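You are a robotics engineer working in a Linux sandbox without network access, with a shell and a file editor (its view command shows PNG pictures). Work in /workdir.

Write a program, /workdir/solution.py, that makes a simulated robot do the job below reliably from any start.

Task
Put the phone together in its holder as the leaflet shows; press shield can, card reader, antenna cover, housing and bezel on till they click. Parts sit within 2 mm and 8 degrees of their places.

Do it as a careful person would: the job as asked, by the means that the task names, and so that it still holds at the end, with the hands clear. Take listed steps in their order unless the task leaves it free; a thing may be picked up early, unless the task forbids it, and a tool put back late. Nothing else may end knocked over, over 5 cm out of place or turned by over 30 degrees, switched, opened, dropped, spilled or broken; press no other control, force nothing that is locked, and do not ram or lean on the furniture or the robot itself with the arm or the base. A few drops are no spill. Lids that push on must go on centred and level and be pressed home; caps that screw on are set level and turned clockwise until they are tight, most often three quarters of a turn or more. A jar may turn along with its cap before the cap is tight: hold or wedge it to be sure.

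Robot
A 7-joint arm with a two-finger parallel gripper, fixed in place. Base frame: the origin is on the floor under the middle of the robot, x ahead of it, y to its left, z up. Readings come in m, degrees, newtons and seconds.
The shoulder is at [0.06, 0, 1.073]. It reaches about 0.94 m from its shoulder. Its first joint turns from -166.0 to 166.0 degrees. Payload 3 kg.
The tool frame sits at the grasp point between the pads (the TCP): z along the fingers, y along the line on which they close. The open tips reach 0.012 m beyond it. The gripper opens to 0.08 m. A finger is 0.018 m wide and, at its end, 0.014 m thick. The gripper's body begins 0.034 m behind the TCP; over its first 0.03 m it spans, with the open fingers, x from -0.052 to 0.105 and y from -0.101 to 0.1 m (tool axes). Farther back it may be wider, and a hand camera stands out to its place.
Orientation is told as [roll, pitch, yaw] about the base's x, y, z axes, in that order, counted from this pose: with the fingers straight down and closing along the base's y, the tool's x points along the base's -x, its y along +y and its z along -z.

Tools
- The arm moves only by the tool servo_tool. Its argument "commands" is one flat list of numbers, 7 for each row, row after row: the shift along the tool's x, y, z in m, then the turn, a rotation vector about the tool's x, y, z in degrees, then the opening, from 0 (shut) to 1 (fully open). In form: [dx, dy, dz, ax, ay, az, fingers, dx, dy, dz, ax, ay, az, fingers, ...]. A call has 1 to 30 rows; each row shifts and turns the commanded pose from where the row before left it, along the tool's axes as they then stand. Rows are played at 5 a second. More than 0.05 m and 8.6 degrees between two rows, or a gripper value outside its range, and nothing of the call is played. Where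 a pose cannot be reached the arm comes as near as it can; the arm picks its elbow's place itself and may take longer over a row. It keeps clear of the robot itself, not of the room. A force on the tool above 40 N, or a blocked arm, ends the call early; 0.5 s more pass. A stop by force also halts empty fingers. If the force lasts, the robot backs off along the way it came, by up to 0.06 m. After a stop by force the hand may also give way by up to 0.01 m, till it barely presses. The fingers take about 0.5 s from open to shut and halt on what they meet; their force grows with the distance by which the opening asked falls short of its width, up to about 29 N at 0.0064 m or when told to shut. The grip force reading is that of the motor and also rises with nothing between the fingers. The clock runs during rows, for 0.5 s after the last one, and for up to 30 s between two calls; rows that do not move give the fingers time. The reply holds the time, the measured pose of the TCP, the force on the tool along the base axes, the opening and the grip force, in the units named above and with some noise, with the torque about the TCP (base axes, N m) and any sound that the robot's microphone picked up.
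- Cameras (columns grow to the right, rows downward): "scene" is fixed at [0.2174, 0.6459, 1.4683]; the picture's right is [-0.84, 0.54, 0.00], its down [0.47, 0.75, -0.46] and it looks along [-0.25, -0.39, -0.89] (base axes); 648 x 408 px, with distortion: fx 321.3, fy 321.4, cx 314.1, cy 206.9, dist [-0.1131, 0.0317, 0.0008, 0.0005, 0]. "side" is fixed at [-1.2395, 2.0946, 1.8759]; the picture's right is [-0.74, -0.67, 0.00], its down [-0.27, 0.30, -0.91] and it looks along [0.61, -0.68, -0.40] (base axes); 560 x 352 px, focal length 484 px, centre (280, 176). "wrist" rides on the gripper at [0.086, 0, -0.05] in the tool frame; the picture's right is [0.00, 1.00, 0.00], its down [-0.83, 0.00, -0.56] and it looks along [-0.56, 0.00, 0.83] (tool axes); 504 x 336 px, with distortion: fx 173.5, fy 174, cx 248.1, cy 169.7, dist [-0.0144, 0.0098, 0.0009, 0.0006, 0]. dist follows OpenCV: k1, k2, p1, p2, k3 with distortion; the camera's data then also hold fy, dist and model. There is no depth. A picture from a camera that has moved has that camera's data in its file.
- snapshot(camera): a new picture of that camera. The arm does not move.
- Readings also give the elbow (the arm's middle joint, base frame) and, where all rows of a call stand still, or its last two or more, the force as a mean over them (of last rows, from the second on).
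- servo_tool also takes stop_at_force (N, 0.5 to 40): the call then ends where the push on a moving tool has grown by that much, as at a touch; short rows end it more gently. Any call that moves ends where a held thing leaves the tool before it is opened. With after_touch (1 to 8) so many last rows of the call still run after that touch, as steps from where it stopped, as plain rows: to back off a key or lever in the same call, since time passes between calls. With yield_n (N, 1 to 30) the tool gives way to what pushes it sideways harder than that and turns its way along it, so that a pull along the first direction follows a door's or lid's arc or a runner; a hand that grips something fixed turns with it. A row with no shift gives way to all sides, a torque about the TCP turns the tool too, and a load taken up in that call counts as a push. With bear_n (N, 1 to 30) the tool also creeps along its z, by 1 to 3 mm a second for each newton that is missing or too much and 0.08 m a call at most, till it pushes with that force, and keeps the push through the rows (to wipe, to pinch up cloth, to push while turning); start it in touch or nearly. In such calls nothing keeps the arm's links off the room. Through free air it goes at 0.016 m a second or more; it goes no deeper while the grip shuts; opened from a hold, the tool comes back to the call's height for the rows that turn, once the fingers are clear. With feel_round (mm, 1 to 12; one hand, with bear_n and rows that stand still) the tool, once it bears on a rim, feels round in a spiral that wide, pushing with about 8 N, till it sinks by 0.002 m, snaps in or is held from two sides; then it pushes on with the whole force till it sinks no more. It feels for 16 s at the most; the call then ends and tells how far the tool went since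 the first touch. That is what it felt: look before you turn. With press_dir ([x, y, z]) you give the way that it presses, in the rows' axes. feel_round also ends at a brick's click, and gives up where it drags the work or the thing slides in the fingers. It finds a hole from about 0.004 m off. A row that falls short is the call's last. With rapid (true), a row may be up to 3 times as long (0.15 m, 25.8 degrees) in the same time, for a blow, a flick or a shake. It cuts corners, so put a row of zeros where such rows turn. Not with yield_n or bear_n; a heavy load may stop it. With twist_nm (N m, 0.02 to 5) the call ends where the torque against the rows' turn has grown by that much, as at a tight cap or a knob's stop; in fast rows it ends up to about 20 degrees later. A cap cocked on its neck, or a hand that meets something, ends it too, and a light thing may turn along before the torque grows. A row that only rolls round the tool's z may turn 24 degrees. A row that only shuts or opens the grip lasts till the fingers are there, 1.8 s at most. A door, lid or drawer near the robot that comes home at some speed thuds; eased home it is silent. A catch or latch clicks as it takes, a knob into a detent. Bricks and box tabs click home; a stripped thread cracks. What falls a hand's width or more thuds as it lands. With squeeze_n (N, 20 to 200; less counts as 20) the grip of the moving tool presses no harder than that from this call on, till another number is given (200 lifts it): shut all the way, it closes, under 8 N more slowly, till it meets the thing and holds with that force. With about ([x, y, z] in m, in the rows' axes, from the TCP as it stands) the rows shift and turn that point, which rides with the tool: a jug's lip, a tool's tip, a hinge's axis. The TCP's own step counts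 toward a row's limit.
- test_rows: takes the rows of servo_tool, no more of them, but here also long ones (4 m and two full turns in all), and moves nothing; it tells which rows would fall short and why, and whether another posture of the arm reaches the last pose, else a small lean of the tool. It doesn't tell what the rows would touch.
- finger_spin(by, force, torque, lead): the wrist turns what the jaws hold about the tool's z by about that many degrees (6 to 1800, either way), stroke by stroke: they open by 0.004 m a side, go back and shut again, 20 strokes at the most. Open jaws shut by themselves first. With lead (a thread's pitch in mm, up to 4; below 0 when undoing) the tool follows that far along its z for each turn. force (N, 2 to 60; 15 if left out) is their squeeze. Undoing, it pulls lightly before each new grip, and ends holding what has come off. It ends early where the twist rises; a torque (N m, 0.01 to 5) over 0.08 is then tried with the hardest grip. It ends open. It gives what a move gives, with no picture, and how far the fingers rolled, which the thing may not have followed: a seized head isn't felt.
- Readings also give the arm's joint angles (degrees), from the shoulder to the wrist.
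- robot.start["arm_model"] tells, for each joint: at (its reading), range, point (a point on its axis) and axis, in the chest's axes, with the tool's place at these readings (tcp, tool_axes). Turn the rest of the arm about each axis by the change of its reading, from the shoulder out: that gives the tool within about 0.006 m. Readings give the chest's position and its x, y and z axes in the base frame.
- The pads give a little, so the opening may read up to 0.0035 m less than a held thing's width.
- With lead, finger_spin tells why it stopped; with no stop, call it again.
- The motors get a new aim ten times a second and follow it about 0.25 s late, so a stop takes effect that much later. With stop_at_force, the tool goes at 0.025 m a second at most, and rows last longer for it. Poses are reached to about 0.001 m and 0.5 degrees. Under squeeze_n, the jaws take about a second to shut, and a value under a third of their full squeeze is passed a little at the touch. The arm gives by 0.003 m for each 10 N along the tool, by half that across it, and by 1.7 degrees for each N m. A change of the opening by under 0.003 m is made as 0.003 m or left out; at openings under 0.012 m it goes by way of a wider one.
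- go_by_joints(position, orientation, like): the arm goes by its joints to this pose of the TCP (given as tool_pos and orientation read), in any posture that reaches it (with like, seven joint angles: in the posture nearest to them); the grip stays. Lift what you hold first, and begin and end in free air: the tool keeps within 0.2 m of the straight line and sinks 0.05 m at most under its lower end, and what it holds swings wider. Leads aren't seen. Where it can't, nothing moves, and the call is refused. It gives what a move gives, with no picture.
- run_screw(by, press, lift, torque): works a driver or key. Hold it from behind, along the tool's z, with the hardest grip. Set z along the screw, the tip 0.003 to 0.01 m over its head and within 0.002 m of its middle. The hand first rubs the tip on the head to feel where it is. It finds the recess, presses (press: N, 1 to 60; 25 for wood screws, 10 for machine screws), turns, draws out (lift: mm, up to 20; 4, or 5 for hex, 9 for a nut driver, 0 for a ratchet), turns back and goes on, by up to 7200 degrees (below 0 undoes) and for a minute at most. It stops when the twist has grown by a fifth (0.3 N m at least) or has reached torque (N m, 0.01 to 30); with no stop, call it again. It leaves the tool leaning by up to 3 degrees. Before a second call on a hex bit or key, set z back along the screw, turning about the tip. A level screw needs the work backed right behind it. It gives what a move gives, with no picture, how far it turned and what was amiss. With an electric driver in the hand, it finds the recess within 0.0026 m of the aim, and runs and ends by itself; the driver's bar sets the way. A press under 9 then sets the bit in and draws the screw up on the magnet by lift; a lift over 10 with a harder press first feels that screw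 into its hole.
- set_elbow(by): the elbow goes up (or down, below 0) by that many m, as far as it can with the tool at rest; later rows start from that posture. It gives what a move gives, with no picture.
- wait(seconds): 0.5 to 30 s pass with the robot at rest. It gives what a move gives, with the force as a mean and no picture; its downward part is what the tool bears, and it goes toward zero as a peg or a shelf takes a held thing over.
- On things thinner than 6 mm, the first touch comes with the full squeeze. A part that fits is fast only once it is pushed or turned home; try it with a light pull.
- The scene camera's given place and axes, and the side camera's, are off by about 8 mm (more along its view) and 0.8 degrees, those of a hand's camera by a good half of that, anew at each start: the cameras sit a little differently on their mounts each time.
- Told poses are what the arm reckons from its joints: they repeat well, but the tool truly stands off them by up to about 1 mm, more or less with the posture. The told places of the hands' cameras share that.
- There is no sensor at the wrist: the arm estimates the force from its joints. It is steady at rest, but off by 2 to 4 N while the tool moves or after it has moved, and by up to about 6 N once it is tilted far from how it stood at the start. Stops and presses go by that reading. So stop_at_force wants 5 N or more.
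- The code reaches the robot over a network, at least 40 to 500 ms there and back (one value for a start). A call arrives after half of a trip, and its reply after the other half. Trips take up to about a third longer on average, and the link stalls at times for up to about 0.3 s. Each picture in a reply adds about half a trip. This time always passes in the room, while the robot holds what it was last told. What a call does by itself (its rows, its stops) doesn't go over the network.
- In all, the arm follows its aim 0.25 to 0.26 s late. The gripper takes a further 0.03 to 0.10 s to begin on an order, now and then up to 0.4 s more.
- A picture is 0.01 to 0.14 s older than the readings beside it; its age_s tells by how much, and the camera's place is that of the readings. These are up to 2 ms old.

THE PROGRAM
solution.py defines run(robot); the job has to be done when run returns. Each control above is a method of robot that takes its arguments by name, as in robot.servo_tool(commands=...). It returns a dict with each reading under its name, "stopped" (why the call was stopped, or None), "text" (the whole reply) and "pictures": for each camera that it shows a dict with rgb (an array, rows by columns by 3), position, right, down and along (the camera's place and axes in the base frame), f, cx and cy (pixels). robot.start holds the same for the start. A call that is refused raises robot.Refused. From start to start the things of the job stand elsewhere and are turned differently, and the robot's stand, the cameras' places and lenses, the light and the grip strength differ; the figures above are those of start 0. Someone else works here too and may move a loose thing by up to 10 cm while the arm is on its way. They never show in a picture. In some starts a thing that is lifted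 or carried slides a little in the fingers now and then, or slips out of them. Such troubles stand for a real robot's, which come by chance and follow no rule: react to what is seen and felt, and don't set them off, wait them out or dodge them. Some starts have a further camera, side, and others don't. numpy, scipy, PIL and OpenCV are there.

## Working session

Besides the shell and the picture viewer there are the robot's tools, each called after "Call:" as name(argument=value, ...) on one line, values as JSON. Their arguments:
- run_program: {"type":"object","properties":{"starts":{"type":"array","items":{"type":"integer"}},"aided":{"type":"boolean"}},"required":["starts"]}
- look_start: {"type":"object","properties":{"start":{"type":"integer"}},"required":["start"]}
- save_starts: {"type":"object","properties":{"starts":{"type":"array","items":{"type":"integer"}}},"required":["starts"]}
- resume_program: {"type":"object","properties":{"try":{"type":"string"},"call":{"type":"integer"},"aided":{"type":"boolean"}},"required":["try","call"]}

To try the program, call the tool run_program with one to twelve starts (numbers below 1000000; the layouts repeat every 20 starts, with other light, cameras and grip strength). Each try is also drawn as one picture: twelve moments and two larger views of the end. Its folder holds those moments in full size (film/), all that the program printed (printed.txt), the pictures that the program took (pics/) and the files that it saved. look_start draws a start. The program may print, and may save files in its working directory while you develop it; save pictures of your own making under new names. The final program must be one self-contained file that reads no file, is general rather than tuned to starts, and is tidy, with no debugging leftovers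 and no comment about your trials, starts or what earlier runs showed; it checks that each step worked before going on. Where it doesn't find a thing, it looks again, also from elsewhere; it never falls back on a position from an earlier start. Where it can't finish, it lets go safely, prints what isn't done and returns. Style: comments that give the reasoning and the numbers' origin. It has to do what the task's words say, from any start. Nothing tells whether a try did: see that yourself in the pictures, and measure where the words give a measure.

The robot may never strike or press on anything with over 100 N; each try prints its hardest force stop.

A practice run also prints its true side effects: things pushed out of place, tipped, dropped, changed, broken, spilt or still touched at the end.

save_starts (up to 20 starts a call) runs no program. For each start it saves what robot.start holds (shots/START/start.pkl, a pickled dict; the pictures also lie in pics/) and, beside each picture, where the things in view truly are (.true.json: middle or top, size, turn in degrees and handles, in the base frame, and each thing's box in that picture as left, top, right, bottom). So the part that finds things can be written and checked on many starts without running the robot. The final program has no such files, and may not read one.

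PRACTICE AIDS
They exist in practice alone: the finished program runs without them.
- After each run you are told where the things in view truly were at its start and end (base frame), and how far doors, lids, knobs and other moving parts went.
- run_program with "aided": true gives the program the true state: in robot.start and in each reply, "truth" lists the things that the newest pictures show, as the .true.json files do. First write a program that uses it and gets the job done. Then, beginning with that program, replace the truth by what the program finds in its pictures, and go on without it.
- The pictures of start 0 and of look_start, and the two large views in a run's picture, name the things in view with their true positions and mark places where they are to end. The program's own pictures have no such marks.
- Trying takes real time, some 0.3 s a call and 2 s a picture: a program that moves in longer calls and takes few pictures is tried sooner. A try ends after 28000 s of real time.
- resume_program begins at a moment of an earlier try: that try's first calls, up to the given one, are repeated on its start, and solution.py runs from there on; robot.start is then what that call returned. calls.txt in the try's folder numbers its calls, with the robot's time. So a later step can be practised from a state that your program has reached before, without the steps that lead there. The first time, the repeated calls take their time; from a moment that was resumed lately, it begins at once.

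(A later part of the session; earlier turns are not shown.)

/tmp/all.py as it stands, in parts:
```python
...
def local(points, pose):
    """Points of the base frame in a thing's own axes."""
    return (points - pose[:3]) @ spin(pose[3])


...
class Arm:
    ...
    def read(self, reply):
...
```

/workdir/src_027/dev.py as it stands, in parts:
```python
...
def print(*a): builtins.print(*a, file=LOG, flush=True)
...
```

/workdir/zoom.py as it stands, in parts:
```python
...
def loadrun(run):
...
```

Call:
run_program(starts=[209,212,217,204,210,220,221,222,223,225,229], aided=true)

```text
start 209: the program ran to its end; ended at 3245 s after 786 calls; force stops 0; side effects: none; picture: runs/030_start209/film.png
truly, at the start (base frame, m): main camera middle [0.395, 0.665, 0.751], turned 86.0 degrees; small camera middle [0.46, 0.569, 0.751], turned 61.0 degrees; earpiece middle [0.368, 0.703, 0.749], turned -165.0 degrees; loudspeaker middle [0.388, 0.433, 0.75], turned -135.0 degrees; charging port middle [0.447, 0.505, 0.749], turned -34.0 degrees; haptic motor middle [0.354, 0.597, 0.75], turned 74.0 degrees; main board middle [0.199, 0.544, 0.75], turned -72.0 degrees; pouch battery middle [0.234, 0.779, 0.751], turned -119.0 degrees; shield can middle [0.41, 0.624, 0.749], turned -167.0 degrees; card reader middle [0.289, 0.729, 0.749], turned 154.0 degrees; antenna cover middle [0.151, 0.593, 0.749], turned -12.0 degrees; back housing middle [0.127, 0.706, 0.754], turned -47.0 degrees; camera bezel middle [0.33, 0.403, 0.75], turned 12.0 degrees; phone frame middle [0.286, 0.612, 0.774], turned -45.0 degrees; work tray middle [0.286, 0.612, 0.756], turned -45.0 degrees
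truly, at the end (base frame, m): main camera middle [0.312, 0.661, 0.778], turned -136.0 degrees; small camera middle [0.323, 0.65, 0.778], turned 135.0 degrees; earpiece middle [0.37, 0.704, 0.747], turned -146.0 degrees; loudspeaker middle [0.388, 0.434, 0.75], turned -135.0 degrees; charging port middle [0.447, 0.505, 0.749], turned -34.0 degrees; haptic motor middle [0.354, 0.597, 0.75], turned 74.0 degrees; main board middle [0.199, 0.544, 0.75], turned -72.0 degrees; pouch battery middle [0.234, 0.779, 0.751], turned -119.0 degrees; shield can middle [0.41, 0.624, 0.749], turned -167.0 degrees; card reader middle [0.289, 0.729, 0.749], turned 153.0 degrees; antenna cover middle [0.151, 0.593, 0.749], turned -12.0 degrees; back housing middle [0.127, 0.706, 0.754], turned -47.0 degrees; phone frame middle [0.286, 0.612, 0.774], turned -45.0 degrees; work tray middle [0.286, 0.612, 0.756], turned -45.0 degrees; phone leaflet middle [0.502, 0.759, 0.873], turned -48.0 degrees
END 4211 s real 3243.7 s sim 787 calls

start 212: the program ran to its end; ended at 1025 s after 539 calls; force stops 1, the hardest at 40 N; side effects: none; picture: runs/030_start212/film.png
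truly, at the start (base frame, m): main camera middle [0.352, 0.363, 0.751], turned -135.0 degrees; small camera middle [0.345, 0.491, 0.751], turned -105.0 degrees; earpiece middle [0.257, 0.335, 0.75], turned -104.0 degrees; charging port middle [0.383, 0.496, 0.749], turned -127.0 degrees; haptic motor middle [0.376, 0.344, 0.75], turned 43.0 degrees; main board middle [0.046, 0.555, 0.75], turned 87.0 degrees; pouch battery middle [0.202, 0.607, 0.751], turned 34.0 degrees; shield can middle [0.31, 0.4, 0.749], turned 134.0 degrees; antenna cover middle [0.175, 0.531, 0.749], turned 0.0 degrees; back housing middle [0.12, 0.636, 0.754], turned -45.0 degrees; camera bezel middle [0.354, 0.571, 0.75], turned 90.0 degrees
truly, at the end (base frame, m): back housing middle [0.251, 0.506, 0.779], turned -45.0 degrees; camera bezel middle [0.282, 0.55, 0.787], turned -45.0 degrees; phone frame middle [0.251, 0.506, 0.774], turned -45.0 degrees; work tray middle [0.251, 0.506, 0.756], turned -45.0 degrees; phone leaflet middle [0.443, 0.758, 0.873], turned -34.0 degrees
END 889 s real 1024.8 s sim 540 calls

start 217: the program ran to its end; ended at 1199 s after 647 calls; force stops 1, the hardest at 40 N; side effects: none; picture: runs/030_start217/film.png
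truly, at the start (base frame, m): main camera middle [0.355, 0.366, 0.751], turned 78.0 degrees; small camera middle [0.281, 0.378, 0.751], turned -154.0 degrees; earpiece middle [0.437, 0.296, 0.75], turned 79.0 degrees; loudspeaker middle [0.38, 0.31, 0.75], turned -135.0 degrees; charging port middle [0.453, 0.539, 0.749], turned -131.0 degrees; haptic motor middle [0.433, 0.376, 0.75], turned 179.0 degrees; main board middle [0.178, 0.492, 0.75], turned 124.0 degrees; pouch battery middle [0.328, 0.584, 0.751], turned -45.0 degrees; shield can middle [0.525, 0.445, 0.749], turned 25.0 degrees; card reader middle [0.455, 0.407, 0.749], turned 28.0 degrees; antenna cover middle [0.284, 0.486, 0.749], turned -150.0 degrees; back housing middle [0.226, 0.601, 0.754], turned -45.0 degrees; camera bezel middle [0.421, 0.573, 0.75], turned -45.0 degrees; phone frame middle [0.357, 0.47, 0.774], turned -45.0 degrees; work tray middle [0.357, 0.47, 0.756], turned -45.0 degrees; phone leaflet middle [0.628, 0.603, 0.873], turned -33.0 degrees
truly, at the end (base frame, m): main board middle [0.38, 0.493, 0.777], turned -45.0 degrees; pouch battery middle [0.351, 0.464, 0.778], turned -45.0 degrees; antenna cover middle [0.323, 0.436, 0.782], turned 133.0 degrees; back housing middle [0.357, 0.471, 0.779], turned -45.0 degrees; camera bezel middle [0.388, 0.514, 0.787], turned -45.0 degrees; phone frame middle [0.357, 0.471, 0.774], turned -45.0 degrees; work tray middle [0.357, 0.47, 0.756], turned -45.0 degrees; phone leaflet middle [0.628, 0.603, 0.873], turned -33.0 degrees
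END 1088 s real 1199.2 s sim 648 calls

start 204: the program ran to its end; ended at 1170 s after 619 calls; force stops 2, the hardest at 40 N; side effects: none; picture: runs/030_start204/film.png
truly, at the start (base frame, m): main camera middle [0.421, 0.401, 0.751], turned -43.0 degrees; small camera middle [0.496, 0.629, 0.751], turned 108.0 degrees; earpiece middle [0.6, 0.464, 0.75], turned -51.0 degrees; loudspeaker middle [0.561, 0.567, 0.75], turned -141.0 degrees; haptic motor middle [0.57, 0.448, 0.75], turned -78.0 degrees; main board middle [0.316, 0.521, 0.75], turned 34.0 degrees; pouch battery middle [0.427, 0.591, 0.751], turned 134.0 degrees; shield can middle [0.499, 0.433, 0.749], turned -72.0 degrees; card reader middle [0.532, 0.332, 0.749], turned -60.0 degrees; antenna cover middle [0.26, 0.555, 0.749], turned -150.0 degrees; back housing middle [0.332, 0.636, 0.754], turned -45.0 degrees; camera bezel middle [0.589, 0.535, 0.75], turned -103.0 degrees; phone frame middle [0.463, 0.506, 0.774], turned -45.0 degrees; work tray middle [0.463, 0.506, 0.756], turned -45.0 degrees
truly, at the end (base frame, m): back housing middle [0.463, 0.506, 0.779], turned -45.0 degrees; camera bezel middle [0.494, 0.55, 0.787], turned -45.0 degrees; phone frame middle [0.463, 0.506, 0.774], turned -45.0 degrees; work tray middle [0.463, 0.506, 0.756], turned -45.0 degrees; phone leaflet middle [0.692, 0.722, 0.873], turned -47.0 degrees
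END 926 s real 1169.4 s sim 620 calls

start 210: the program ran to its end; ended at 1075 s after 584 calls; force stops 1, the hardest at 40 N; side effects: none; picture: runs/030_start210/film.png
truly, at the start (base frame, m): main camera middle [0.47, 0.443, 0.751], turned 161.0 degrees; small camera middle [0.429, 0.414, 0.751], turned -145.0 degrees; earpiece middle [0.45, 0.349, 0.75], turned -142.0 degrees; loudspeaker middle [0.464, 0.298, 0.75], turned 63.0 degrees; charging port middle [0.327, 0.583, 0.749], turned 142.0 degrees; haptic motor middle [0.434, 0.479, 0.75], turned 179.0 degrees; main board middle [0.24, 0.496, 0.75], turned -45.0 degrees; pouch battery middle [0.293, 0.549, 0.751], turned -45.0 degrees; shield can middle [0.404, 0.371, 0.749], turned -9.0 degrees; card reader middle [0.493, 0.409, 0.749], turned -118.0 degrees; antenna cover middle [0.197, 0.436, 0.749], turned -78.0 degrees; back housing middle [0.191, 0.566, 0.754], turned -45.0 degrees; camera bezel middle [0.387, 0.301, 0.75], turned 56.0 degrees
truly, at the end (base frame, m): main board middle [0.345, 0.457, 0.777], turned -46.0 degrees; pouch battery middle [0.316, 0.429, 0.778], turned -45.0 degrees; antenna cover middle [0.288, 0.401, 0.782], turned 135.0 degrees; back housing middle [0.322, 0.435, 0.779], turned -45.0 degrees; camera bezel middle [0.353, 0.478, 0.787], turned -45.0 degrees; phone frame middle [0.322, 0.435, 0.774], turned -45.0 degrees; work tray middle [0.322, 0.435, 0.756], turned -45.0 degrees; phone leaflet middle [0.5, 0.642, 0.873], turned -53.0 degrees
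END 916 s real 1074.5 s sim 585 calls

start 220: the program ran to its end; ended at 1029 s after 513 calls; force stops 1, the hardest at 40 N; side effects: none; picture: runs/030_start220/film.png
truly, at the start (base frame, m): main camera middle [0.486, 0.492, 0.751], turned 83.0 degrees; small camera middle [0.343, 0.636, 0.751], turned 165.0 degrees; earpiece middle [0.364, 0.313, 0.75], turned -15.0 degrees; loudspeaker middle [0.414, 0.414, 0.75], turned 158.0 degrees; charging port middle [0.419, 0.547, 0.749], turned 136.0 degrees; haptic motor middle [0.426, 0.482, 0.75], turned -36.0 degrees; main board middle [0.13, 0.536, 0.75], turned 68.0 degrees; pouch battery middle [0.293, 0.619, 0.751], turned -45.0 degrees; shield can middle [0.523, 0.449, 0.749], turned -114.0 degrees; card reader middle [0.297, 0.376, 0.749], turned -121.0 degrees; antenna cover middle [0.199, 0.48, 0.749], turned -57.0 degrees; back housing middle [0.191, 0.636, 0.754], turned -45.0 degrees; camera bezel middle [0.399, 0.356, 0.75], turned 84.0 degrees; phone frame middle [0.322, 0.506, 0.774], turned -45.0 degrees; work tray middle [0.322, 0.506, 0.756], turned -45.0 degrees
truly, at the end (base frame, m): pouch battery middle [0.316, 0.5, 0.778], turned -45.0 degrees; back housing middle [0.322, 0.506, 0.779], turned -45.0 degrees; camera bezel middle [0.353, 0.549, 0.787], turned -46.0 degrees; phone frame middle [0.322, 0.506, 0.774], turned -45.0 degrees; work tray middle [0.322, 0.506, 0.756], turned -45.0 degrees; phone leaflet middle [0.456, 0.746, 0.873], turned -38.0 degrees
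END 774 s real 1028.9 s sim 514 calls

start 221: the program ran to its end; ended at 987 s after 524 calls; force stops 1, the hardest at 40 N; side effects: none; picture: runs/030_start221/film.png
truly, at the start (base frame, m): main camera middle [0.429, 0.52, 0.751], turned -125.0 degrees; small camera middle [0.361, 0.528, 0.751], turned 106.0 degrees; earpiece middle [0.402, 0.484, 0.75], turned 92.0 degrees; loudspeaker middle [0.203, 0.482, 0.75], turned -54.0 degrees; charging port middle [0.398, 0.593, 0.749], turned 81.0 degrees; haptic motor middle [0.346, 0.564, 0.75], turned 30.0 degrees; main board middle [0.151, 0.525, 0.75], turned 140.0 degrees; pouch battery middle [0.23, 0.694, 0.751], turned -9.0 degrees; shield can middle [0.291, 0.395, 0.749], turned -16.0 degrees; card reader middle [0.302, 0.483, 0.749], turned 48.0 degrees; antenna cover middle [0.129, 0.597, 0.749], turned -45.0 degrees; back housing middle [0.12, 0.707, 0.754], turned -45.0 degrees; camera bezel middle [0.364, 0.435, 0.75], turned -91.0 degrees
truly, at the end (base frame, m): main board middle [0.273, 0.6, 0.777], turned -45.0 degrees; pouch battery middle [0.245, 0.571, 0.778], turned -45.0 degrees; back housing middle [0.251, 0.577, 0.779], turned -45.0 degrees; camera bezel middle [0.282, 0.62, 0.787], turned -45.0 degrees; phone frame middle [0.251, 0.577, 0.774], turned -45.0 degrees; work tray middle [0.251, 0.576, 0.756], turned -45.0 degrees; phone leaflet middle [0.539, 0.719, 0.873], turned -34.0 degrees
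END 731 s real 986.6 s sim 525 calls

start 222: the program ran to its end; ended at 1244 s after 646 calls; force stops 1, the hardest at 40 N; side effects: none; picture: runs/030_start222/film.png
truly, at the start (base frame, m): main camera middle [0.64, 0.084, 0.751], turned 59.0 degrees; small camera middle [0.646, 0.223, 0.751], turned 108.0 degrees; earpiece middle [0.427, 0.033, 0.75], turned -98.0 degrees; loudspeaker middle [0.435, 0.075, 0.75], turned -139.0 degrees; charging port middle [0.596, 0.113, 0.749], turned 25.0 degrees; haptic motor middle [0.418, 0.122, 0.75], turned -177.0 degrees; main board middle [0.61, 0.357, 0.75], turned -20.0 degrees; pouch battery middle [0.592, 0.263, 0.751], turned 8.0 degrees; shield can middle [0.638, 0.18, 0.749], turned -179.0 degrees; card reader middle [0.553, 0.091, 0.749], turned -172.0 degrees; antenna cover middle [0.519, 0.292, 0.749], turned -153.0 degrees; back housing middle [0.501, 0.363, 0.754], turned 94.0 degrees; camera bezel middle [0.653, 0.036, 0.75], turned -169.0 degrees; phone frame middle [0.535, 0.18, 0.774], turned -90.0 degrees; work tray middle [0.535, 0.18, 0.756], turned -90.0 degrees
truly, at the end (base frame, m): pouch battery middle [0.527, 0.18, 0.778], turned -90.0 degrees; back housing middle [0.535, 0.18, 0.779], turned -90.0 degrees; camera bezel middle [0.588, 0.189, 0.787], turned -90.0 degrees; phone frame middle [0.535, 0.18, 0.774], turned -90.0 degrees; work tray middle [0.535, 0.18, 0.756], turned -90.0 degrees; phone leaflet middle [0.811, 0.12, 0.873], turned -91.0 degrees
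END 956 s real 1244.0 s sim 647 calls

start 223: the program ran to its end; ended at 1175 s after 624 calls; force stops 1, the hardest at 40 N; side effects: none; picture: runs/030_start223/film.png
truly, at the start (base frame, m): main camera middle [0.646, -0.065, 0.751], turned 127.0 degrees; earpiece middle [0.654, 0.083, 0.75], turned -90.0 degrees; loudspeaker middle [0.432, 0.019, 0.75], turned -58.0 degrees; charging port middle [0.542, -0.113, 0.749], turned 88.0 degrees; haptic motor middle [0.64, 0.197, 0.75], turned 14.0 degrees; main board middle [0.509, 0.157, 0.75], turned -54.0 degrees; pouch battery middle [0.595, 0.181, 0.751], turned -90.0 degrees; shield can middle [0.519, 0.013, 0.749], turned 70.0 degrees; card reader middle [0.434, -0.111, 0.749], turned 43.0 degrees; antenna cover middle [0.463, 0.181, 0.749], turned -90.0 degrees; back housing middle [0.535, 0.265, 0.754], turned -90.0 degrees; camera bezel middle [0.447, -0.036, 0.75], turned 77.0 degrees
truly, at the end (base frame, m): back housing middle [0.535, 0.08, 0.779], turned -90.0 degrees; camera bezel middle [0.588, 0.089, 0.787], turned -90.0 degrees; phone frame middle [0.535, 0.08, 0.774], turned -90.0 degrees; work tray middle [0.535, 0.08, 0.756], turned -90.0 degrees; phone leaflet middle [0.818, -0.045, 0.873], turned -80.0 degrees
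END 1531 s real 1174.5 s sim 625 calls

start 225: the program ran to its end; ended at 980 s after 508 calls; force stops 1, the hardest at 41 N; side effects: none; picture: runs/030_start225/film.png
truly, at the start (base frame, m): main camera middle [0.453, 0.527, 0.751], turned -128.0 degrees; small camera middle [0.507, 0.469, 0.751], turned 39.0 degrees; earpiece middle [0.556, 0.567, 0.75], turned 27.0 degrees; loudspeaker middle [0.501, 0.536, 0.75], turned 90.0 degrees; charging port middle [0.388, 0.48, 0.749], turned -151.0 degrees; haptic motor middle [0.425, 0.487, 0.75], turned 27.0 degrees; main board middle [0.288, 0.664, 0.75], turned -144.0 degrees; pouch battery middle [0.328, 0.725, 0.751], turned -45.0 degrees; shield can middle [0.359, 0.511, 0.749], turned -121.0 degrees; card reader middle [0.442, 0.666, 0.749], turned 132.0 degrees; antenna cover middle [0.158, 0.654, 0.749], turned -156.0 degrees; back housing middle [0.226, 0.742, 0.754], turned -45.0 degrees; camera bezel middle [0.435, 0.441, 0.75], turned 59.0 degrees
truly, at the end (base frame, m): pouch battery middle [0.351, 0.606, 0.778], turned -45.0 degrees; back housing middle [0.357, 0.612, 0.779], turned -45.0 degrees; camera bezel middle [0.388, 0.656, 0.787], turned -45.0 degrees; phone frame middle [0.357, 0.612, 0.774], turned -45.0 degrees; work tray middle [0.357, 0.612, 0.756], turned -45.0 degrees; phone leaflet middle [0.465, 0.876, 0.873], turned -50.0 degrees
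END 782 s real 979.5 s sim 509 calls

start 229: the program ran to its end; ended at 3762 s after 1255 calls; force stops 1, the hardest at 40 N; side effects: none; picture: runs/030_start229/film.png
truly, at the start (base frame, m): main camera middle [0.395, 0.665, 0.751], turned 86.0 degrees; small camera middle [0.46, 0.569, 0.751], turned 61.0 degrees; loudspeaker middle [0.388, 0.433, 0.75], turned -135.0 degrees; charging port middle [0.447, 0.505, 0.749], turned -34.0 degrees; haptic motor middle [0.354, 0.597, 0.75], turned 74.0 degrees; main board middle [0.199, 0.544, 0.75], turned -72.0 degrees; pouch battery middle [0.234, 0.779, 0.751], turned -119.0 degrees; shield can middle [0.41, 0.624, 0.749], turned -167.0 degrees; card reader middle [0.289, 0.729, 0.749], turned 154.0 degrees; antenna cover middle [0.151, 0.593, 0.749], turned -12.0 degrees; back housing middle [0.127, 0.706, 0.754], turned -47.0 degrees; camera bezel middle [0.33, 0.403, 0.75], turned 12.0 degrees
truly, at the end (base frame, m): back housing middle [0.286, 0.612, 0.779], turned -45.0 degrees; camera bezel middle [0.317, 0.656, 0.787], turned -45.0 degrees; phone frame middle [0.286, 0.612, 0.774], turned -45.0 degrees; work tray middle [0.286, 0.612, 0.756], turned -45.0 degrees; phone leaflet middle [0.502, 0.759, 0.873], turned -48.0 degrees
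END 4392 s real 3762.0 s sim 1256 calls
```

```bash
cd /workdir; grep FINAL runs/030_*/log.txt | cut -c1-200; grep -c trouble runs/030_*/log.txt; sed -n '4,200p' runs/030_start209/log.txt | grep -v " try \| follow" | cut -c1-150 | head -90
```

```text
runs/030_start204/log.txt:FINAL 13 [('small camera', '[2.  0.4 0.4] -0 t0'), ('earpiece', '[2.2 0.4 0.4] -0 t0')]
runs/030_start209/log.txt:FINAL 2 []
runs/030_start210/log.txt:FINAL 13 []
runs/030_start212/log.txt:FINAL 13 []
runs/030_start217/log.txt:FINAL 13 []
runs/030_start220/log.txt:FINAL 13 []
runs/030_start221/log.txt:FINAL 13 []
runs/030_start222/log.txt:FINAL 13 []
runs/030_start223/log.txt:FINAL 13 []
runs/030_start225/log.txt:FINAL 13 []
runs/030_start229/log.txt:FINAL 13 []
runs/030_start204/log.txt:0
runs/030_start209/log.txt:8
runs/030_start210/log.txt:1
runs/030_start212/log.txt:1
runs/030_start217/log.txt:1
runs/030_start220/log.txt:0
runs/030_start221/log.txt:0
runs/030_start222/log.txt:1
runs/030_start223/log.txt:1
runs/030_start225/log.txt:0
runs/030_start229/log.txt:6
 134  58 p26 survey missing ['earpiece'] low []
 182  65 p27 pick SMALL CAMERA like 1.62 t180 s-2.5 l0 g4 1 [-0.   0.1 -0.3] 0 t0 floor 0.0 [ 0.2 -0.1]
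 188  69 p27 grip w 9.9 lead 2.4 [-0.1 -0.1]
 195  72 p27 hover w 9.9
 202  75 p27 put [0. 0.] high 0.1 [-0.   0.5]
 209  80 p28 seat [-0.9 -0. ] -0.4 like 1.44 m1.8 [-0.   0.6 -0.3] 0 t0
 217  83 p28 top 0.2
 252  92 p29 pick MAIN CAMERA like 2.29 t45 s0 l0 g4 None [-0.2 -0.4 -0.3] -0 t0 floor 0.2 [0.8 0.1]
 258  96 p29 grip w 18.6 lead 0.4 [-0.1  0.1]
 269 101 p29 aside 0.7
 299 114 p32 pick MAIN CAMERA like 2.04 t0 s0 l0 g4 0 [-0.1 -0.4 -0.3] 0 t0 floor 0.1 [-0.5 -0.5]
 305 118 p32 grip w 13.1 lead 2.6 [0.5 0.6]
 316 121 p32 hover w 13.1
 322 124 p32 put [0. 0.] high -0.1 [-0.1  0. ]
 329 129 p33 seat [0.2 0.7] -0.7 like 2.10 m2.8 [-0.2  0.5 -0.3] -1 t0
 337 132 p33 top -0.1
 381 161 p47 survey missing ['earpiece'] low []
 428 166 p49 inspect earpiece over [16.  6.] like 1.34 at [ 215. -105.    0.] true at [ -7. 122.  -7.] t47
 457 170 p49 feel -10.1 -0.1
 470 174 p50 inspect earpiece up [16. 10.] like 1.36 at [ -8. 123.  -7.] true at [ -7. 122.  -7.] t47
earpiece: the fingers have no room beside it
 470 174 p50 trouble w 0.0 [48.7 58.3 62.5]
 540 207 p66 survey missing ['earpiece'] low []
 573 209 p67 inspect earpiece up [16. 10.] like 1.38 at [ -9. 123.  -7.] true at [ -7. 122.  -7.] t47
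earpiece: the fingers have no room beside it
 573 209 p67 trouble w 0.0 [48.7 58.4 62.3]
 644 242 p83 survey missing [] low [('earpiece', 0.51)] ('earpiece', '[-206.6  227.5   -7.3] 65 t47')
 686 246 p85 inspect earpiece over [16.  6.] like 0.74 at [ 201. -101.    0.] true at [ -7. 122.  -7.] t47
 713 249 p85 feel -4.4 0.0
 735 255 p87 inspect earpiece over/50 [10. 15.] like 0.83 at [-21.  17.  24.] true at [ -7. 122.  -7.] t47
 770 259 p87 feel -11.3 -0.3
 783 264 p89 inspect earpiece over [16.  6.] like 0.70 at [-26. -20.  28.] true at [ -7. 122.  -7.] t47
 817 268 p89 feel -8.5 -0.1
 859 273 p91 inspect earpiece over [16.  6.] like 1.36 at [ 214. -105.    0.] true at [ -7. 123.  -7.] t44
 888 277 p91 feel -10.2 -0.2
 900 282 p93 inspect earpiece over [16.  6.] like 0.56 at [190. -99.   0.] true at [ -7. 123.  -7.] t44
 929 285 p93 feel -4.5 -0.1
 950 291 p95 inspect earpiece over [16.  6.] like 1.05 at [-18. -37.  28.] true at [ -7. 124.  -7.] t44
 990 294 p95 feel -2.6 0.0
1010 299 p97 inspect earpiece over [16.  6.] like 1.42 at [-22.  52.  28.] true at [ -7. 124.  -7.] t44
1051 303 p97 feel -2.9 0.1
1063 308 p99 inspect earpiece up/50 [15. 10.] like 0.92 at [ 205. -103.    0.] true at [ -7. 124.  -7.] t44
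1078 312 p99 pick EARPIECE like 0.92 t0 s0 l0 g4 None [-230.4 -208.5   -7.3] -22 t44 floor 5.6 [0.5 0.5]
1084 316 p99 grip w 0.0 lead 0.9 [-0.  -0.1]
earpiece: the fingers are empty
1084 316 p99 trouble w 0.0 [ 205.3 -103.2   18.6]
1147 350 p115 survey missing [] low [('earpiece', 0.51)] ('earpiece', '[-218.1  216.5   -7.3] 72 t44')
1189 354 p117 inspect earpiece up/50 [15. 10.] like 0.73 at [ 205. -102.    0.] true at [ -7. 124.  -7.] t44
1220 358 p117 feel -10.6 -0.1
1266 364 p119 inspect earpiece over [10. 16.] like 1.53 at [197. -52.   7.] true at [ -7. 124.  -7.] t41
1291 368 p119 feel -7.6 -0.1
1295 371 p120 inspect earpiece up [16. 10.] like 0.93 at [-0. 55. 35.] true at [ -7. 124.  -7.] t41
1318 375 p120 feel -6.2 -0.2
1329 380 p122 inspect earpiece over [16.  6.] like 0.89 at [19. 21. 28.] true at [ -7. 124.  -7.] t41
1370 384 p122 feel -8.7 -0.3
1382 389 p124 inspect earpiece over [10. 16.] like 1.09 at [190.  38.   4.] true at [ -7. 124.  -7.] t41
1404 392 p124 feel -4.8 -0.3
1421 397 p126 inspect earpiece over [10. 16.] like 1.21 at [73. 95.  4.] true at [ -7. 124.  -7.] t41
1446 401 p126 feel -4.9 0.2
1461 407 p128 inspect earpiece over [16.  6.] like 0.77 at [-33. -44.  18.] true at [ -7. 124.  -7.] t41
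1498 410 p128 feel -2.8 -0.3
1517 415 p130 inspect earpiece up [16. 10.] like 0.93 at [ -13. -109.    7.] true at [ -7. 124.  -7.] t40
1534 418 p130 feel -6.9 -0.1
1541 421 p131 inspect earpiece up [16. 10.] like 1.58 at [ -7. 124.  -7.] true at [ -7. 124.  -7.] t40
earpiece: the fingers have no room beside it
1541 421 p131 trouble w 0.0 [53.2 57.7 62.6]
1612 454 p147 survey missing ['earpiece'] low []
1658 459 p149 inspect earpiece over [16.  6.] like 0.78 at [ 209. -107.    0.] true at [ -7. 124.  -7.] t40
1692 463 p149 feel -9.9 0.1
1704 468 p151 inspect earpiece over [16.  6.] like 0.71 at [ 199. -100.    0.] true at [ -7. 124.  -7.] t40
1737 471 p151 feel -4.5 -0.1
1752 476 p153 inspect earpiece over/50 [11. 16.] like 0.89 at [-19.  47.  32.] true at [ -7. 124.  -7.] t40
1795 480 p153 feel -8.0 0.0
1815 485 p155 inspect earpiece over [16.  6.] like 1.63 at [-39.  27.  24.] true at [ -7. 124.  -7.] t40
1856 488 p155 feel -5.1 -0.2
1869 493 p157 inspect earpiece over [16.  6.] like 0.86 at [  3. -57.  28.] true at [ -7. 124.  -7.] t40
1898 497 p157 feel -8.6 -0.2
1902 500 p158 inspect earpiece up [16. 10.] like 1.12 at [ -23. -102.    7.] true at [ -7. 124.  -7.] t40
1919 503 p158 feel -6.8 -0.0
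1935 508 p160 inspect earpiece over [16.  6.] like 1.08 at [ 24. -44.  18.] true at [ -7. 124.  -7.] t40
1976 512 p162 inspect earpiece over [16.  6.] like 1.29 at [ 217. -106.    0.] true at [ -7. 124.  -7.] t40
2001 516 p162 feel -10.1 -0.1
2013 521 p164 inspect earpiece over [16.  6.] like 1.14 at [ 216. -107.    0.] true at [ -7. 124.  -7.] t40
2044 525 p164 feel -10.0 0.0
2059 530 p166 inspect earpiece over [16.  6.] like 1.32 at [ 215. -106.    0.] true at [ -7. 124.  -7.] t40
2089 534 p166 feel -10.0 0.0
2095 537 p167 inspect earpiece up [16. 10.] like 1.17 at [ -9. 125.  -7.] true at [ -7. 124.  -7.] t40
earpiece: the fingers have no room beside it
2095 537 p167 trouble w 0.0 [63.  54.  62.5]
2168 570 p183 survey missing ['earpiece'] low []
```

```bash
cd /workdir; head -4 runs/030_start229/log.txt | cut -c1-200; grep -v " try \| follow" runs/030_start229/log.txt | awk '/true at/{ if ($0 !~ /at \[ *-?[0-9]+\. +1[0-9][0-9]\./) next} {print}' | grep -v " feel \|survey" | sed -n '18,75p' | cut -c1-150; grep -n "follow\|survey\|inspect" runs/030_start204/log.txt | cut -c1-150
```

```text
   0   0 p0 mat [304. 628. 750. 132.] 0.8139572
   8   5 p2 holder [(array([280.8, 607.4, 755.6, -45. ]), np.float64(2.1443684154514697)), (array([280.8, 607.4, 755.6, 135. ]), np.float64(2.024674883726497))]
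  81  31 p12 cal 26 [-5.6 -1.4  9.7  0.1 -0.1  0. ] [286.3 611.2 746.7 -45. ] [-0.8  0.4 18.3] 0 t0 [0.  0.1 0.  0. ] leaf 0.86 (array([ 1.3, -2.7]), np.float64(0.7))
 113  59 p26 survey missing [] low [('earpiece', 0.59)] ('earpiece', '[-210.9  224.2   -6.7] 61 t53')
 318 148 p35 hover w 13.1
 324 151 p35 put [0. 0.] high -0.8 [0.  0.4]
 329 156 p36 seat [0.3 0.3] -0.9 like 1.90 m2.9 [-0.4  0.9  0.3] -0 t0
 336 159 p36 top -0.2
 345 165 p38 inspect earpiece over [16.  6.] like 0.86 at [ 209. -108.    0.] true at [ -7. 123.  -7.] t47
 449 202 p54 inspect earpiece over [16.  6.] like 0.86 at [ 197. -102.    0.] true at [ -7. 123.  -7.] t47
 510 208 p55 inspect earpiece up [16. 10.] like 1.42 at [ -7. 124.  -7.] true at [ -6. 123.  -7.] t45
earpiece: the fingers have no room beside it
 510 208 p55 trouble w 0.0 [50.4 58.3 62.9]
 612 246 p73 inspect earpiece over [16.  6.] like 1.29 at [ 214. -107.    0.] true at [ -6. 123.  -7.] t45
 653 255 p75 inspect earpiece up [16. 10.] like 0.62 at [ 178. -104.    7.] true at [ -6. 123.  -7.] t45
 689 262 p76 inspect earpiece up [16. 10.] like 1.39 at [ -8. 124.  -7.] true at [ -6. 123.  -7.] t45
earpiece: the fingers have no room beside it
 689 262 p76 trouble w 0.0 [49.9 58.6 61.8]
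 788 299 p94 inspect earpiece over [16.  6.] like 0.89 at [ 208. -108.    0.] true at [ -6. 124.  -7.] t45
 861 308 p96 inspect earpiece over [16.  6.] like 1.37 at [ 214. -106.    0.] true at [ -6. 124.  -7.] t45
 900 317 p98 inspect earpiece up/50 [15. 10.] like 0.86 at [ 203. -106.    0.] true at [ -6. 124.  -7.] t45
 940 325 p99 inspect earpiece up [16. 10.] like 1.38 at [ -8. 124.  -7.] true at [ -6. 124.  -7.] t44
earpiece: the fingers have no room beside it
 940 325 p99 trouble w 0.0 [49.9 58.  63.5]
1041 363 p117 inspect earpiece over [16.  6.] like 1.37 at [ 213. -107.    0.] true at [ -6. 124.  -7.] t44
1092 372 p119 inspect earpiece over [16.  6.] like 1.13 at [-18.  46.  28.] true at [ -6. 124.  -7.] t44
1147 380 p121 inspect earpiece over [16.  6.] like 0.80 at [-11. -58.  28.] true at [ -6. 124.  -7.] t44
1191 387 p122 inspect earpiece up [16. 10.] like 1.18 at [ -27. -106.    7.] true at [ -6. 124.  -7.] t44
1233 397 p124 inspect earpiece up [16. 10.] like 0.96 at [-1. 53. 32.] true at [ -6. 124.  -7.] t44
1273 405 p126 inspect earpiece over [16.  6.] like 0.81 at [ 18. -58.  28.] true at [ -7. 124.  -7.] t43
1320 413 p128 inspect earpiece over [10. 16.] like 1.56 at [197. -53.   7.] true at [ -7. 124.  -7.] t43
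1347 420 p129 inspect earpiece up [16. 10.] like 1.42 at [ -8. 124.  -7.] true at [ -7. 124.  -7.] t43
earpiece: the fingers have no room beside it
1347 420 p129 trouble w 0.0 [49.6 58.9 62.4]
1446 457 p147 inspect earpiece over [16.  6.] like 0.86 at [ 208. -109.    0.] true at [ -7. 124.  -7.] t43
1528 466 p149 inspect earpiece over [10. 16.] like 0.89 at [ 35. -49.  35.] true at [ -7. 124.  -7.] t43
1584 474 p151 inspect earpiece over [16.  6.] like 0.99 at [-44. -80.  18.] true at [ -7. 124.  -7.] t43
1641 484 p153 inspect earpiece over [10. 16.] like 1.18 at [190.  37.   4.] true at [ -7. 124.  -7.] t43
1691 492 p155 inspect earpiece over [16.  6.] like 0.68 at [-24.  54.  28.] true at [ -7. 124.  -7.] t41
1746 500 p157 inspect earpiece up [16. 10.] like 0.94 at [-18.  52.  35.] true at [ -7. 124.  -7.] t41
1785 509 p159 inspect earpiece over [16.  6.] like 1.35 at [ 214. -106.    0.] true at [ -7. 124.  -7.] t41
1828 518 p161 inspect earpiece over [16.  6.] like 0.96 at [-18. -38.  28.] true at [ -7. 124.  -7.] t41
1876 526 p163 inspect earpiece over [16.  6.] like 1.44 at [ 217. -106.    0.] true at [ -7. 124.  -7.] t41
1912 535 p165 inspect earpiece up/30 [16. 12.] like 0.93 at [ 202. -104.    0.] true at [ -7. 124.  -7.] t41
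1927 539 p165 pick EARPIECE like 0.93 t90 s0 l0 g4 None [234.9 201.4  -6.7] 160 t41 floor 0.3 [-0.1  0.2]
1932 543 p165 grip w 0.0 lead 1.4 [0.6 0.3]
earpiece: the fingers are empty
1932 543 p165 trouble w 0.0 [ 202.1 -103.4   13.8]
2014 580 p183 inspect earpiece over [16.  6.] like 0.83 at [ 197. -102.    0.] true at [ -7. 124.  -7.] t41
2079 589 p185 inspect earpiece up [16. 10.] like 0.73 at [ 179. -104.    7.] true at [ -7. 124.  -7.] t41
2126 598 p187 inspect earpiece over/50 [11. 16.] like 0.81 at [-13. -61.  18.] true at [ -7. 124.  -7.] t41
2184 608 p189 inspect earpiece over [16.  6.] like 0.85 at [19. 18. 28.] true at [ -7. 124.  -7.] t39
2228 615 p190 inspect earpiece up [16. 10.] like 0.95 at [-1. 54. 32.] true at [ -7. 124.  -7.] t39
2271 624 p192 inspect earpiece over [16.  6.] like 1.60 at [-41. -28.  24.] true at [ -7. 124.  -7.] t39
2323 633 p194 inspect earpiece over [16.  6.] like 0.90 at [  2. -37.  28.] true at [ -7. 124.  -7.] t39
2364 642 p196 inspect earpiece over [16.  6.] like 0.47 at [ 203. -113.    0.] true at [ -7. 124.  -7.] t39
2390 646 p198 inspect earpiece up [16. 10.] like 0.00 at [-278.  116.   -7.] true at [ -7. 124.  -7.] t39
2413 651 p200 inspect earpiece over [10. 16.] like 0.74 at [ -14. -108.    7.] true at [ -7. 124.  -7.] t39
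2450 659 p202 inspect earpiece up [16. 10.] like 0.42 at [ 165. -128.   -7.] true at [ -7. 124.  -7.] t38
2479 663 p204 inspect earpiece over [16.  6.] like 0.18 at [-221.  122.   -7.] true at [ -7. 124.  -7.] t38
2505 668 p206 inspect earpiece over [16.  6.] like 0.29 at [  21. -117.   -7.] true at [ -7. 124.  -7.] t38
earpiece: it is nowhere to be seen
4: 114  59 p26 survey missing [] low []
29: 334 164 p35 follow [-0.2  0.   0. ] [-0.2  0.5 18.4] -0 t0
40: 431 213 p40 follow [ 0.  -0.1  0. ] [-0.2  0.6 18.4] -0 t0
95: 828 432 p59 follow [-0.2 -0.1  0.1] [-0.2  0.9 18.4] -0 t0
125:1043 554 p71 follow [ 0.1  0.5 -0.1] [ 0.8  1.1 18.4] -0 t0
126:1046 556 p72 inspect camera bezel up [35. 20.] like 1.67 at [-6. 54. 38.] true at [-5. 54. 39.] t1
131:1108 580 p74 follow [-0.5  0.2  0. ] [ 1.3  1.3 18.4] -0 t0
```

Call:
look_start(start=229)

```text
clock: 0.0
tool_pos: [0.4794, 0.2173, 1.1089]
orientation: [0.0, 0.1, 0.0]
wrist_force: [0.0, 0.0, 0.0]
moment: [0.0, 0.0, 0.0]
grip_width: 0.08
finger_force: 0.1
joint angles: [26.2, -14.5, 1.1, 128.9, 0.3, 65.7, 27.2]
elbow: [0.06, 0.0019, 1.4]
chest position: [-0.0001, 0.0001, 1.0731]
chest axes: [[1.0, 0.0, 0.0], [0.0, 1.0, 0.0], [0.0, 0.0, 1.0]]
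pictures: runs/031_start229/pics/000_scene.png, runs/031_start229/pics/000_wrist.png, runs/031_start229/pics/000_side.png
```

```bash
cd /workdir; cat zoom.py | head -30; ls runs/030_start229/pics | sed -n '50,60p'; grep -n -A22 "nowhere" runs/030_start229/log.txt | grep -v " try " | cut -c1-150; sed -n '118,140p' runs/030_start204/log.txt | cut -c1-170
```

```text
"""zoom.py RUN half idx[:x,y,z] ... : rectified crops in the frame's axes"""
import sys,pickle,glob
exec(open('src/a_head.py').read()+open('src/b_vision.py').read())
from sheet import sheet
def loadrun(run):
    d=glob.glob(f'runs/{run}*')[0]; S,fr,leaf=pickle.load(open(d+'/shots.pkl','rb'))
    fs=sorted(glob.glob(d+'/pics/*_wrist.png'),key=lambda f:int(f.split('/')[-1].split('_')[0])); fs=fs[len(fs)-len(S):]
    class Lazy:
        def __len__(_): return len(S)
        def __getitem__(me,i):
            if isinstance(i,slice): return [me[k] for k in range(len(S))[i]]
            s=S[i]; return HandView(dict(s['pic'],rgb=cv2.imread(fs[i])[...,::-1].copy()),s['tcp'],s['axes'],s['mount'])
    V=Lazy()
    return S,V,fr,leaf
if __name__=='__main__':
    S,V,fr,leaf=loadrun(sys.argv[1]); half=float(sys.argv[2]); ims=[];lab=[]; c=[0,0,30]
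    for a in sys.argv[3:]:
        i,_,p=a.partition(':'); v=V[int(i)-1]; lab.append(i)
        if p=='raw': ims.append(np.uint8(np.clip(v.rgb*1.2,0,255))[...,::-1]); continue
        if p: c=[float(x) for x in p.split(',')]
        g=np.linspace(-half,half,330); pts=lattice(g+c[0],g+c[1],[c[2]]).reshape(len(g),len(g),3)
        ims.append(np.clip(v.sample(v.rgb,placed(pts,fr))*1.3,0,255).astype(np.uint8).transpose(1,0,2)[::-1,:,::-1])
    sheet(ims,min(4,len(ims)),'v/a.png',1,lab)
063_wrist.png
065_wrist.json
065_wrist.png
067_wrist.json
067_wrist.png
070_wrist.json
070_wrist.png
072_wrist.json
072_wrist.png
075_wrist.json
075_wrist.png
156:earpiece: it is nowhere to be seen
157-2505 668 p206 trouble w 0.0 [ 106.8 -116.3   62.8]
158-2531 672 p208 follow [ 0.1 -0.1  0.1] [-0.8  0.4 18.3] -0 t0
159-2564 700 p222 survey missing [] low [('earpiece', 0.69)] ('earpiece', '[-210.1  226.1   -6.7] 75 t38')
160-2604 704 p224 inspect earpiece over [16.  6.] like 1.24 at [ 213. -107.    0.] true at [ -7. 124.  -7.] t38
161-2630 708 p224 feel -9.7 0.3
163-2676 714 p226 inspect earpiece over [10. 16.] like 0.81 at [ -89. -118.   -7.] true at [ -6. 125.  -7.] t37
165-2693 716 p227 inspect earpiece up [16. 10.] like 0.99 at [ -25. -101.    7.] true at [ -6. 125.  -7.] t37
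166-2707 719 p227 feel -6.8 -0.0
168-2726 724 p229 inspect earpiece up/30 [17. 10.] like 0.59 at [-15.  54.  24.] true at [ -6. 125.  -7.] t37
169-2761 727 p229 feel -2.9 -0.2
171-2765 730 p230 inspect earpiece up [16. 10.] like 1.15 at [ -27. -106.    7.] true at [ -6. 125.  -7.] t37
172-2777 733 p230 feel -7.0 -0.2
174-2781 736 p231 inspect earpiece up [16. 10.] like 1.25 at [ -26. -106.    7.] true at [ -6. 125.  -7.] t37
175-2793 739 p231 feel -6.9 -0.1
177-2807 744 p233 inspect earpiece over [16.  6.] like 1.27 at [-41.  26.  24.] true at [ -6. 125.  -7.] t37
178-2846 748 p233 feel -9.8 -4.9
 991 523 p68 grip w 19.1 lead 1.3 [ 0.5 -0.1]
 995 525 p68 hover w 19.1
1002 528 p68 put [0. 0.] high -0.6 [ 0.5 -0.2]
1007 533 p69 seat [1.7 0.2] -0.3 like 1.43 m2.2 [2.9 0.7 2.1] -0 t1
1015 536 p69 top 0.1
   STOP ['stopped in row 4: the force on the tool passed its limit at 40 N (the readings are from after the stop); the commanded pose is now the measured one'] [30.4, 50.
1034 549 p69 press 19.5 4.8 False
1043 554 p71 follow [ 0.1  0.5 -0.1] [ 0.8  1.1 18.4] -0 t0
1046 556 p72 inspect camera bezel up [35. 20.] like 1.67 at [-6. 54. 38.] true at [-5. 54. 39.] t1
1073 560 p72 feel 0.8 6.2
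1083 565 p72 pick CAMERA BEZEL like 1.67 t0 s0 l0 g4 None [0.5 0.4 0.1] -0 t1 floor 0.0 [0.8 0.4]
1088 569 p72 grip w 19.1 lead 0.4 [0.2 0.1]
1096 573 p72 aside 0.4
1108 580 p74 follow [-0.5  0.2  0. ] [ 1.3  1.3 18.4] -0 t0
1120 586 p75 pick CAMERA BEZEL like 1.39 t180 s0 l0 g4 0 [ 1.7 -0.   0.4] -1 t0 floor 0.0 [-0.  -0.3]
1125 590 p75 grip w 19.1 lead 1.3 [0.5 0.2]
1129 592 p75 hover w 19.1
1136 595 p75 put [0. 0.] high -0.9 [0.3 0.2]
1141 600 p76 seat [-0.1  0.9] -0.3 like 1.48 m2.2 [0.8 1.9 2.1] -0 t0
1147 603 p76 top 0.1
   STOP ['stopped in row 2: the force on the tool passed its limit at 40 N (the readings are from after the stop); the commanded pose is now the measured one'] [30.3, 51.
1165 616 p76 press 19.5 5.0 True
FINAL 13 [('small camera', '[2.  0.4 0.4] -0 t0'), ('earpiece', '[2.2 0.4 0.4] -0 t0')]
```

View /workdir/runs/031_start229/pics/000_scene.png

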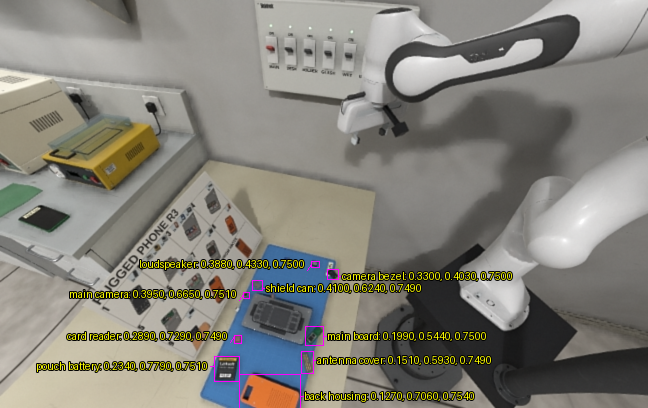

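```bash
cd /workdir; sed -n '178,200p' runs/030_start229/log.txt | cut -c1-170; python - <<'E'
import sys; sys.argv=['x']
exec(open('zoom.py').read().split("if __name__")[0])
S,V,fr,leaf=loadrun('030_start229')
print(local(leaf[:3],fr),leaf[3]-fr[3], S[54]['truth']['earpiece'])
for i in (54,75,98): print(local(S[i]['tcp'],fr), local(V[i].position,fr))
E
python zoom.py 030_start229 22 55:raw 55:-7,123,2 76:-7,123,2 99:-7,123,2
```

```text
2846 748 p233 feel -9.8 -4.9
2846 748 p233 try earpiece up/30 [17. 10.] like 0.23 at [  4. -58.  24.] true at [ -6. 125.  -7.] t37
2859 753 p235 inspect earpiece over [16.  6.] like 0.98 at [ -7. -59.  28.] true at [ -6. 125.  -7.] t37
2892 757 p235 feel -8.5 -0.1
2892 757 p235 try earpiece up/30 [17. 10.] like 1.22 at [ -7. 124.  -7.] true at [ -6. 125.  -7.] t37
2897 760 p236 inspect earpiece up/30 [17. 10.] like 1.52 at [ -7. 125.  -7.] true at [ -6. 125.  -7.] t37
2912 765 p236 pick EARPIECE like 1.52 t15 s-5 l0 g4 None [ 0.4 -0.8  0.3] -180 t37 floor 7.1 [0.6 0.4]
2917 769 p236 grip w 9.4 lead 0.3 [-0.2 -0.2]
2934 774 p236 aside -0.2
2948 781 p238 follow [ 0.   0.1 -0.1] [-0.7  0.3 18.3] 0 t0
2957 786 p239 feel -0.1 5.9
2970 791 p239 pick EARPIECE like 3.05 t180 s0 l0 g4 0 [-0.2  0.3  0.3] 0 t0 floor 0.1 [-0.9 -0.1]
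2974 795 p239 grip w 9.1 lead 2.9 [-0.3  0.3]
2979 797 p239 hover w 9.1
2985 800 p239 put [0. 0.] high 0.2 [-0.2  0.6]
2990 805 p240 seat [-0.1 -0. ] 2.5 like 1.78 m2.3 [-0.   0.9  0.3] 2 t0
2997 808 p240 top -0.1
3009 815 p241 pick CHARGING PORT like 1.75 t180 s0 l0 g4 0 [0.1 0.6 0.3] 0 t0 floor 0.2 [0.3 0. ]
3014 819 p241 grip w 17.1 lead 2.5 [-0.1 -0.2]
3018 821 p241 hover w 17.1
3024 824 p241 put [0. 0.] high 0.1 [-0.7  0.7]
3029 829 p242 seat [-0.3 -0.2] 0.2 like 1.49 m1.9 [-0.3  0.   0.3] 0 t0
3035 832 p242 top -0.2
[ 44.20678376 157.94226879  -7.        ] -2.3249999999999957 {'name': 'earpiece', 'centre': [0.369, 0.703, 0.748], 'size': [0.016, 0.01, 0.006], 'yaw': -157.0, 'tilt': 45, 'foot_top_z': [0.74, 0.757]}
[50.32754484 58.35623285 62.9       ] [ -0.74983186 120.15101725 103.6637272 ]
[49.83286445 58.71019798 61.8       ] [ -2.09565304 120.4422319  101.5713503 ]
[49.90281022 57.79090065 63.5       ] [ -1.66438386 119.63593601 103.56483921]
```

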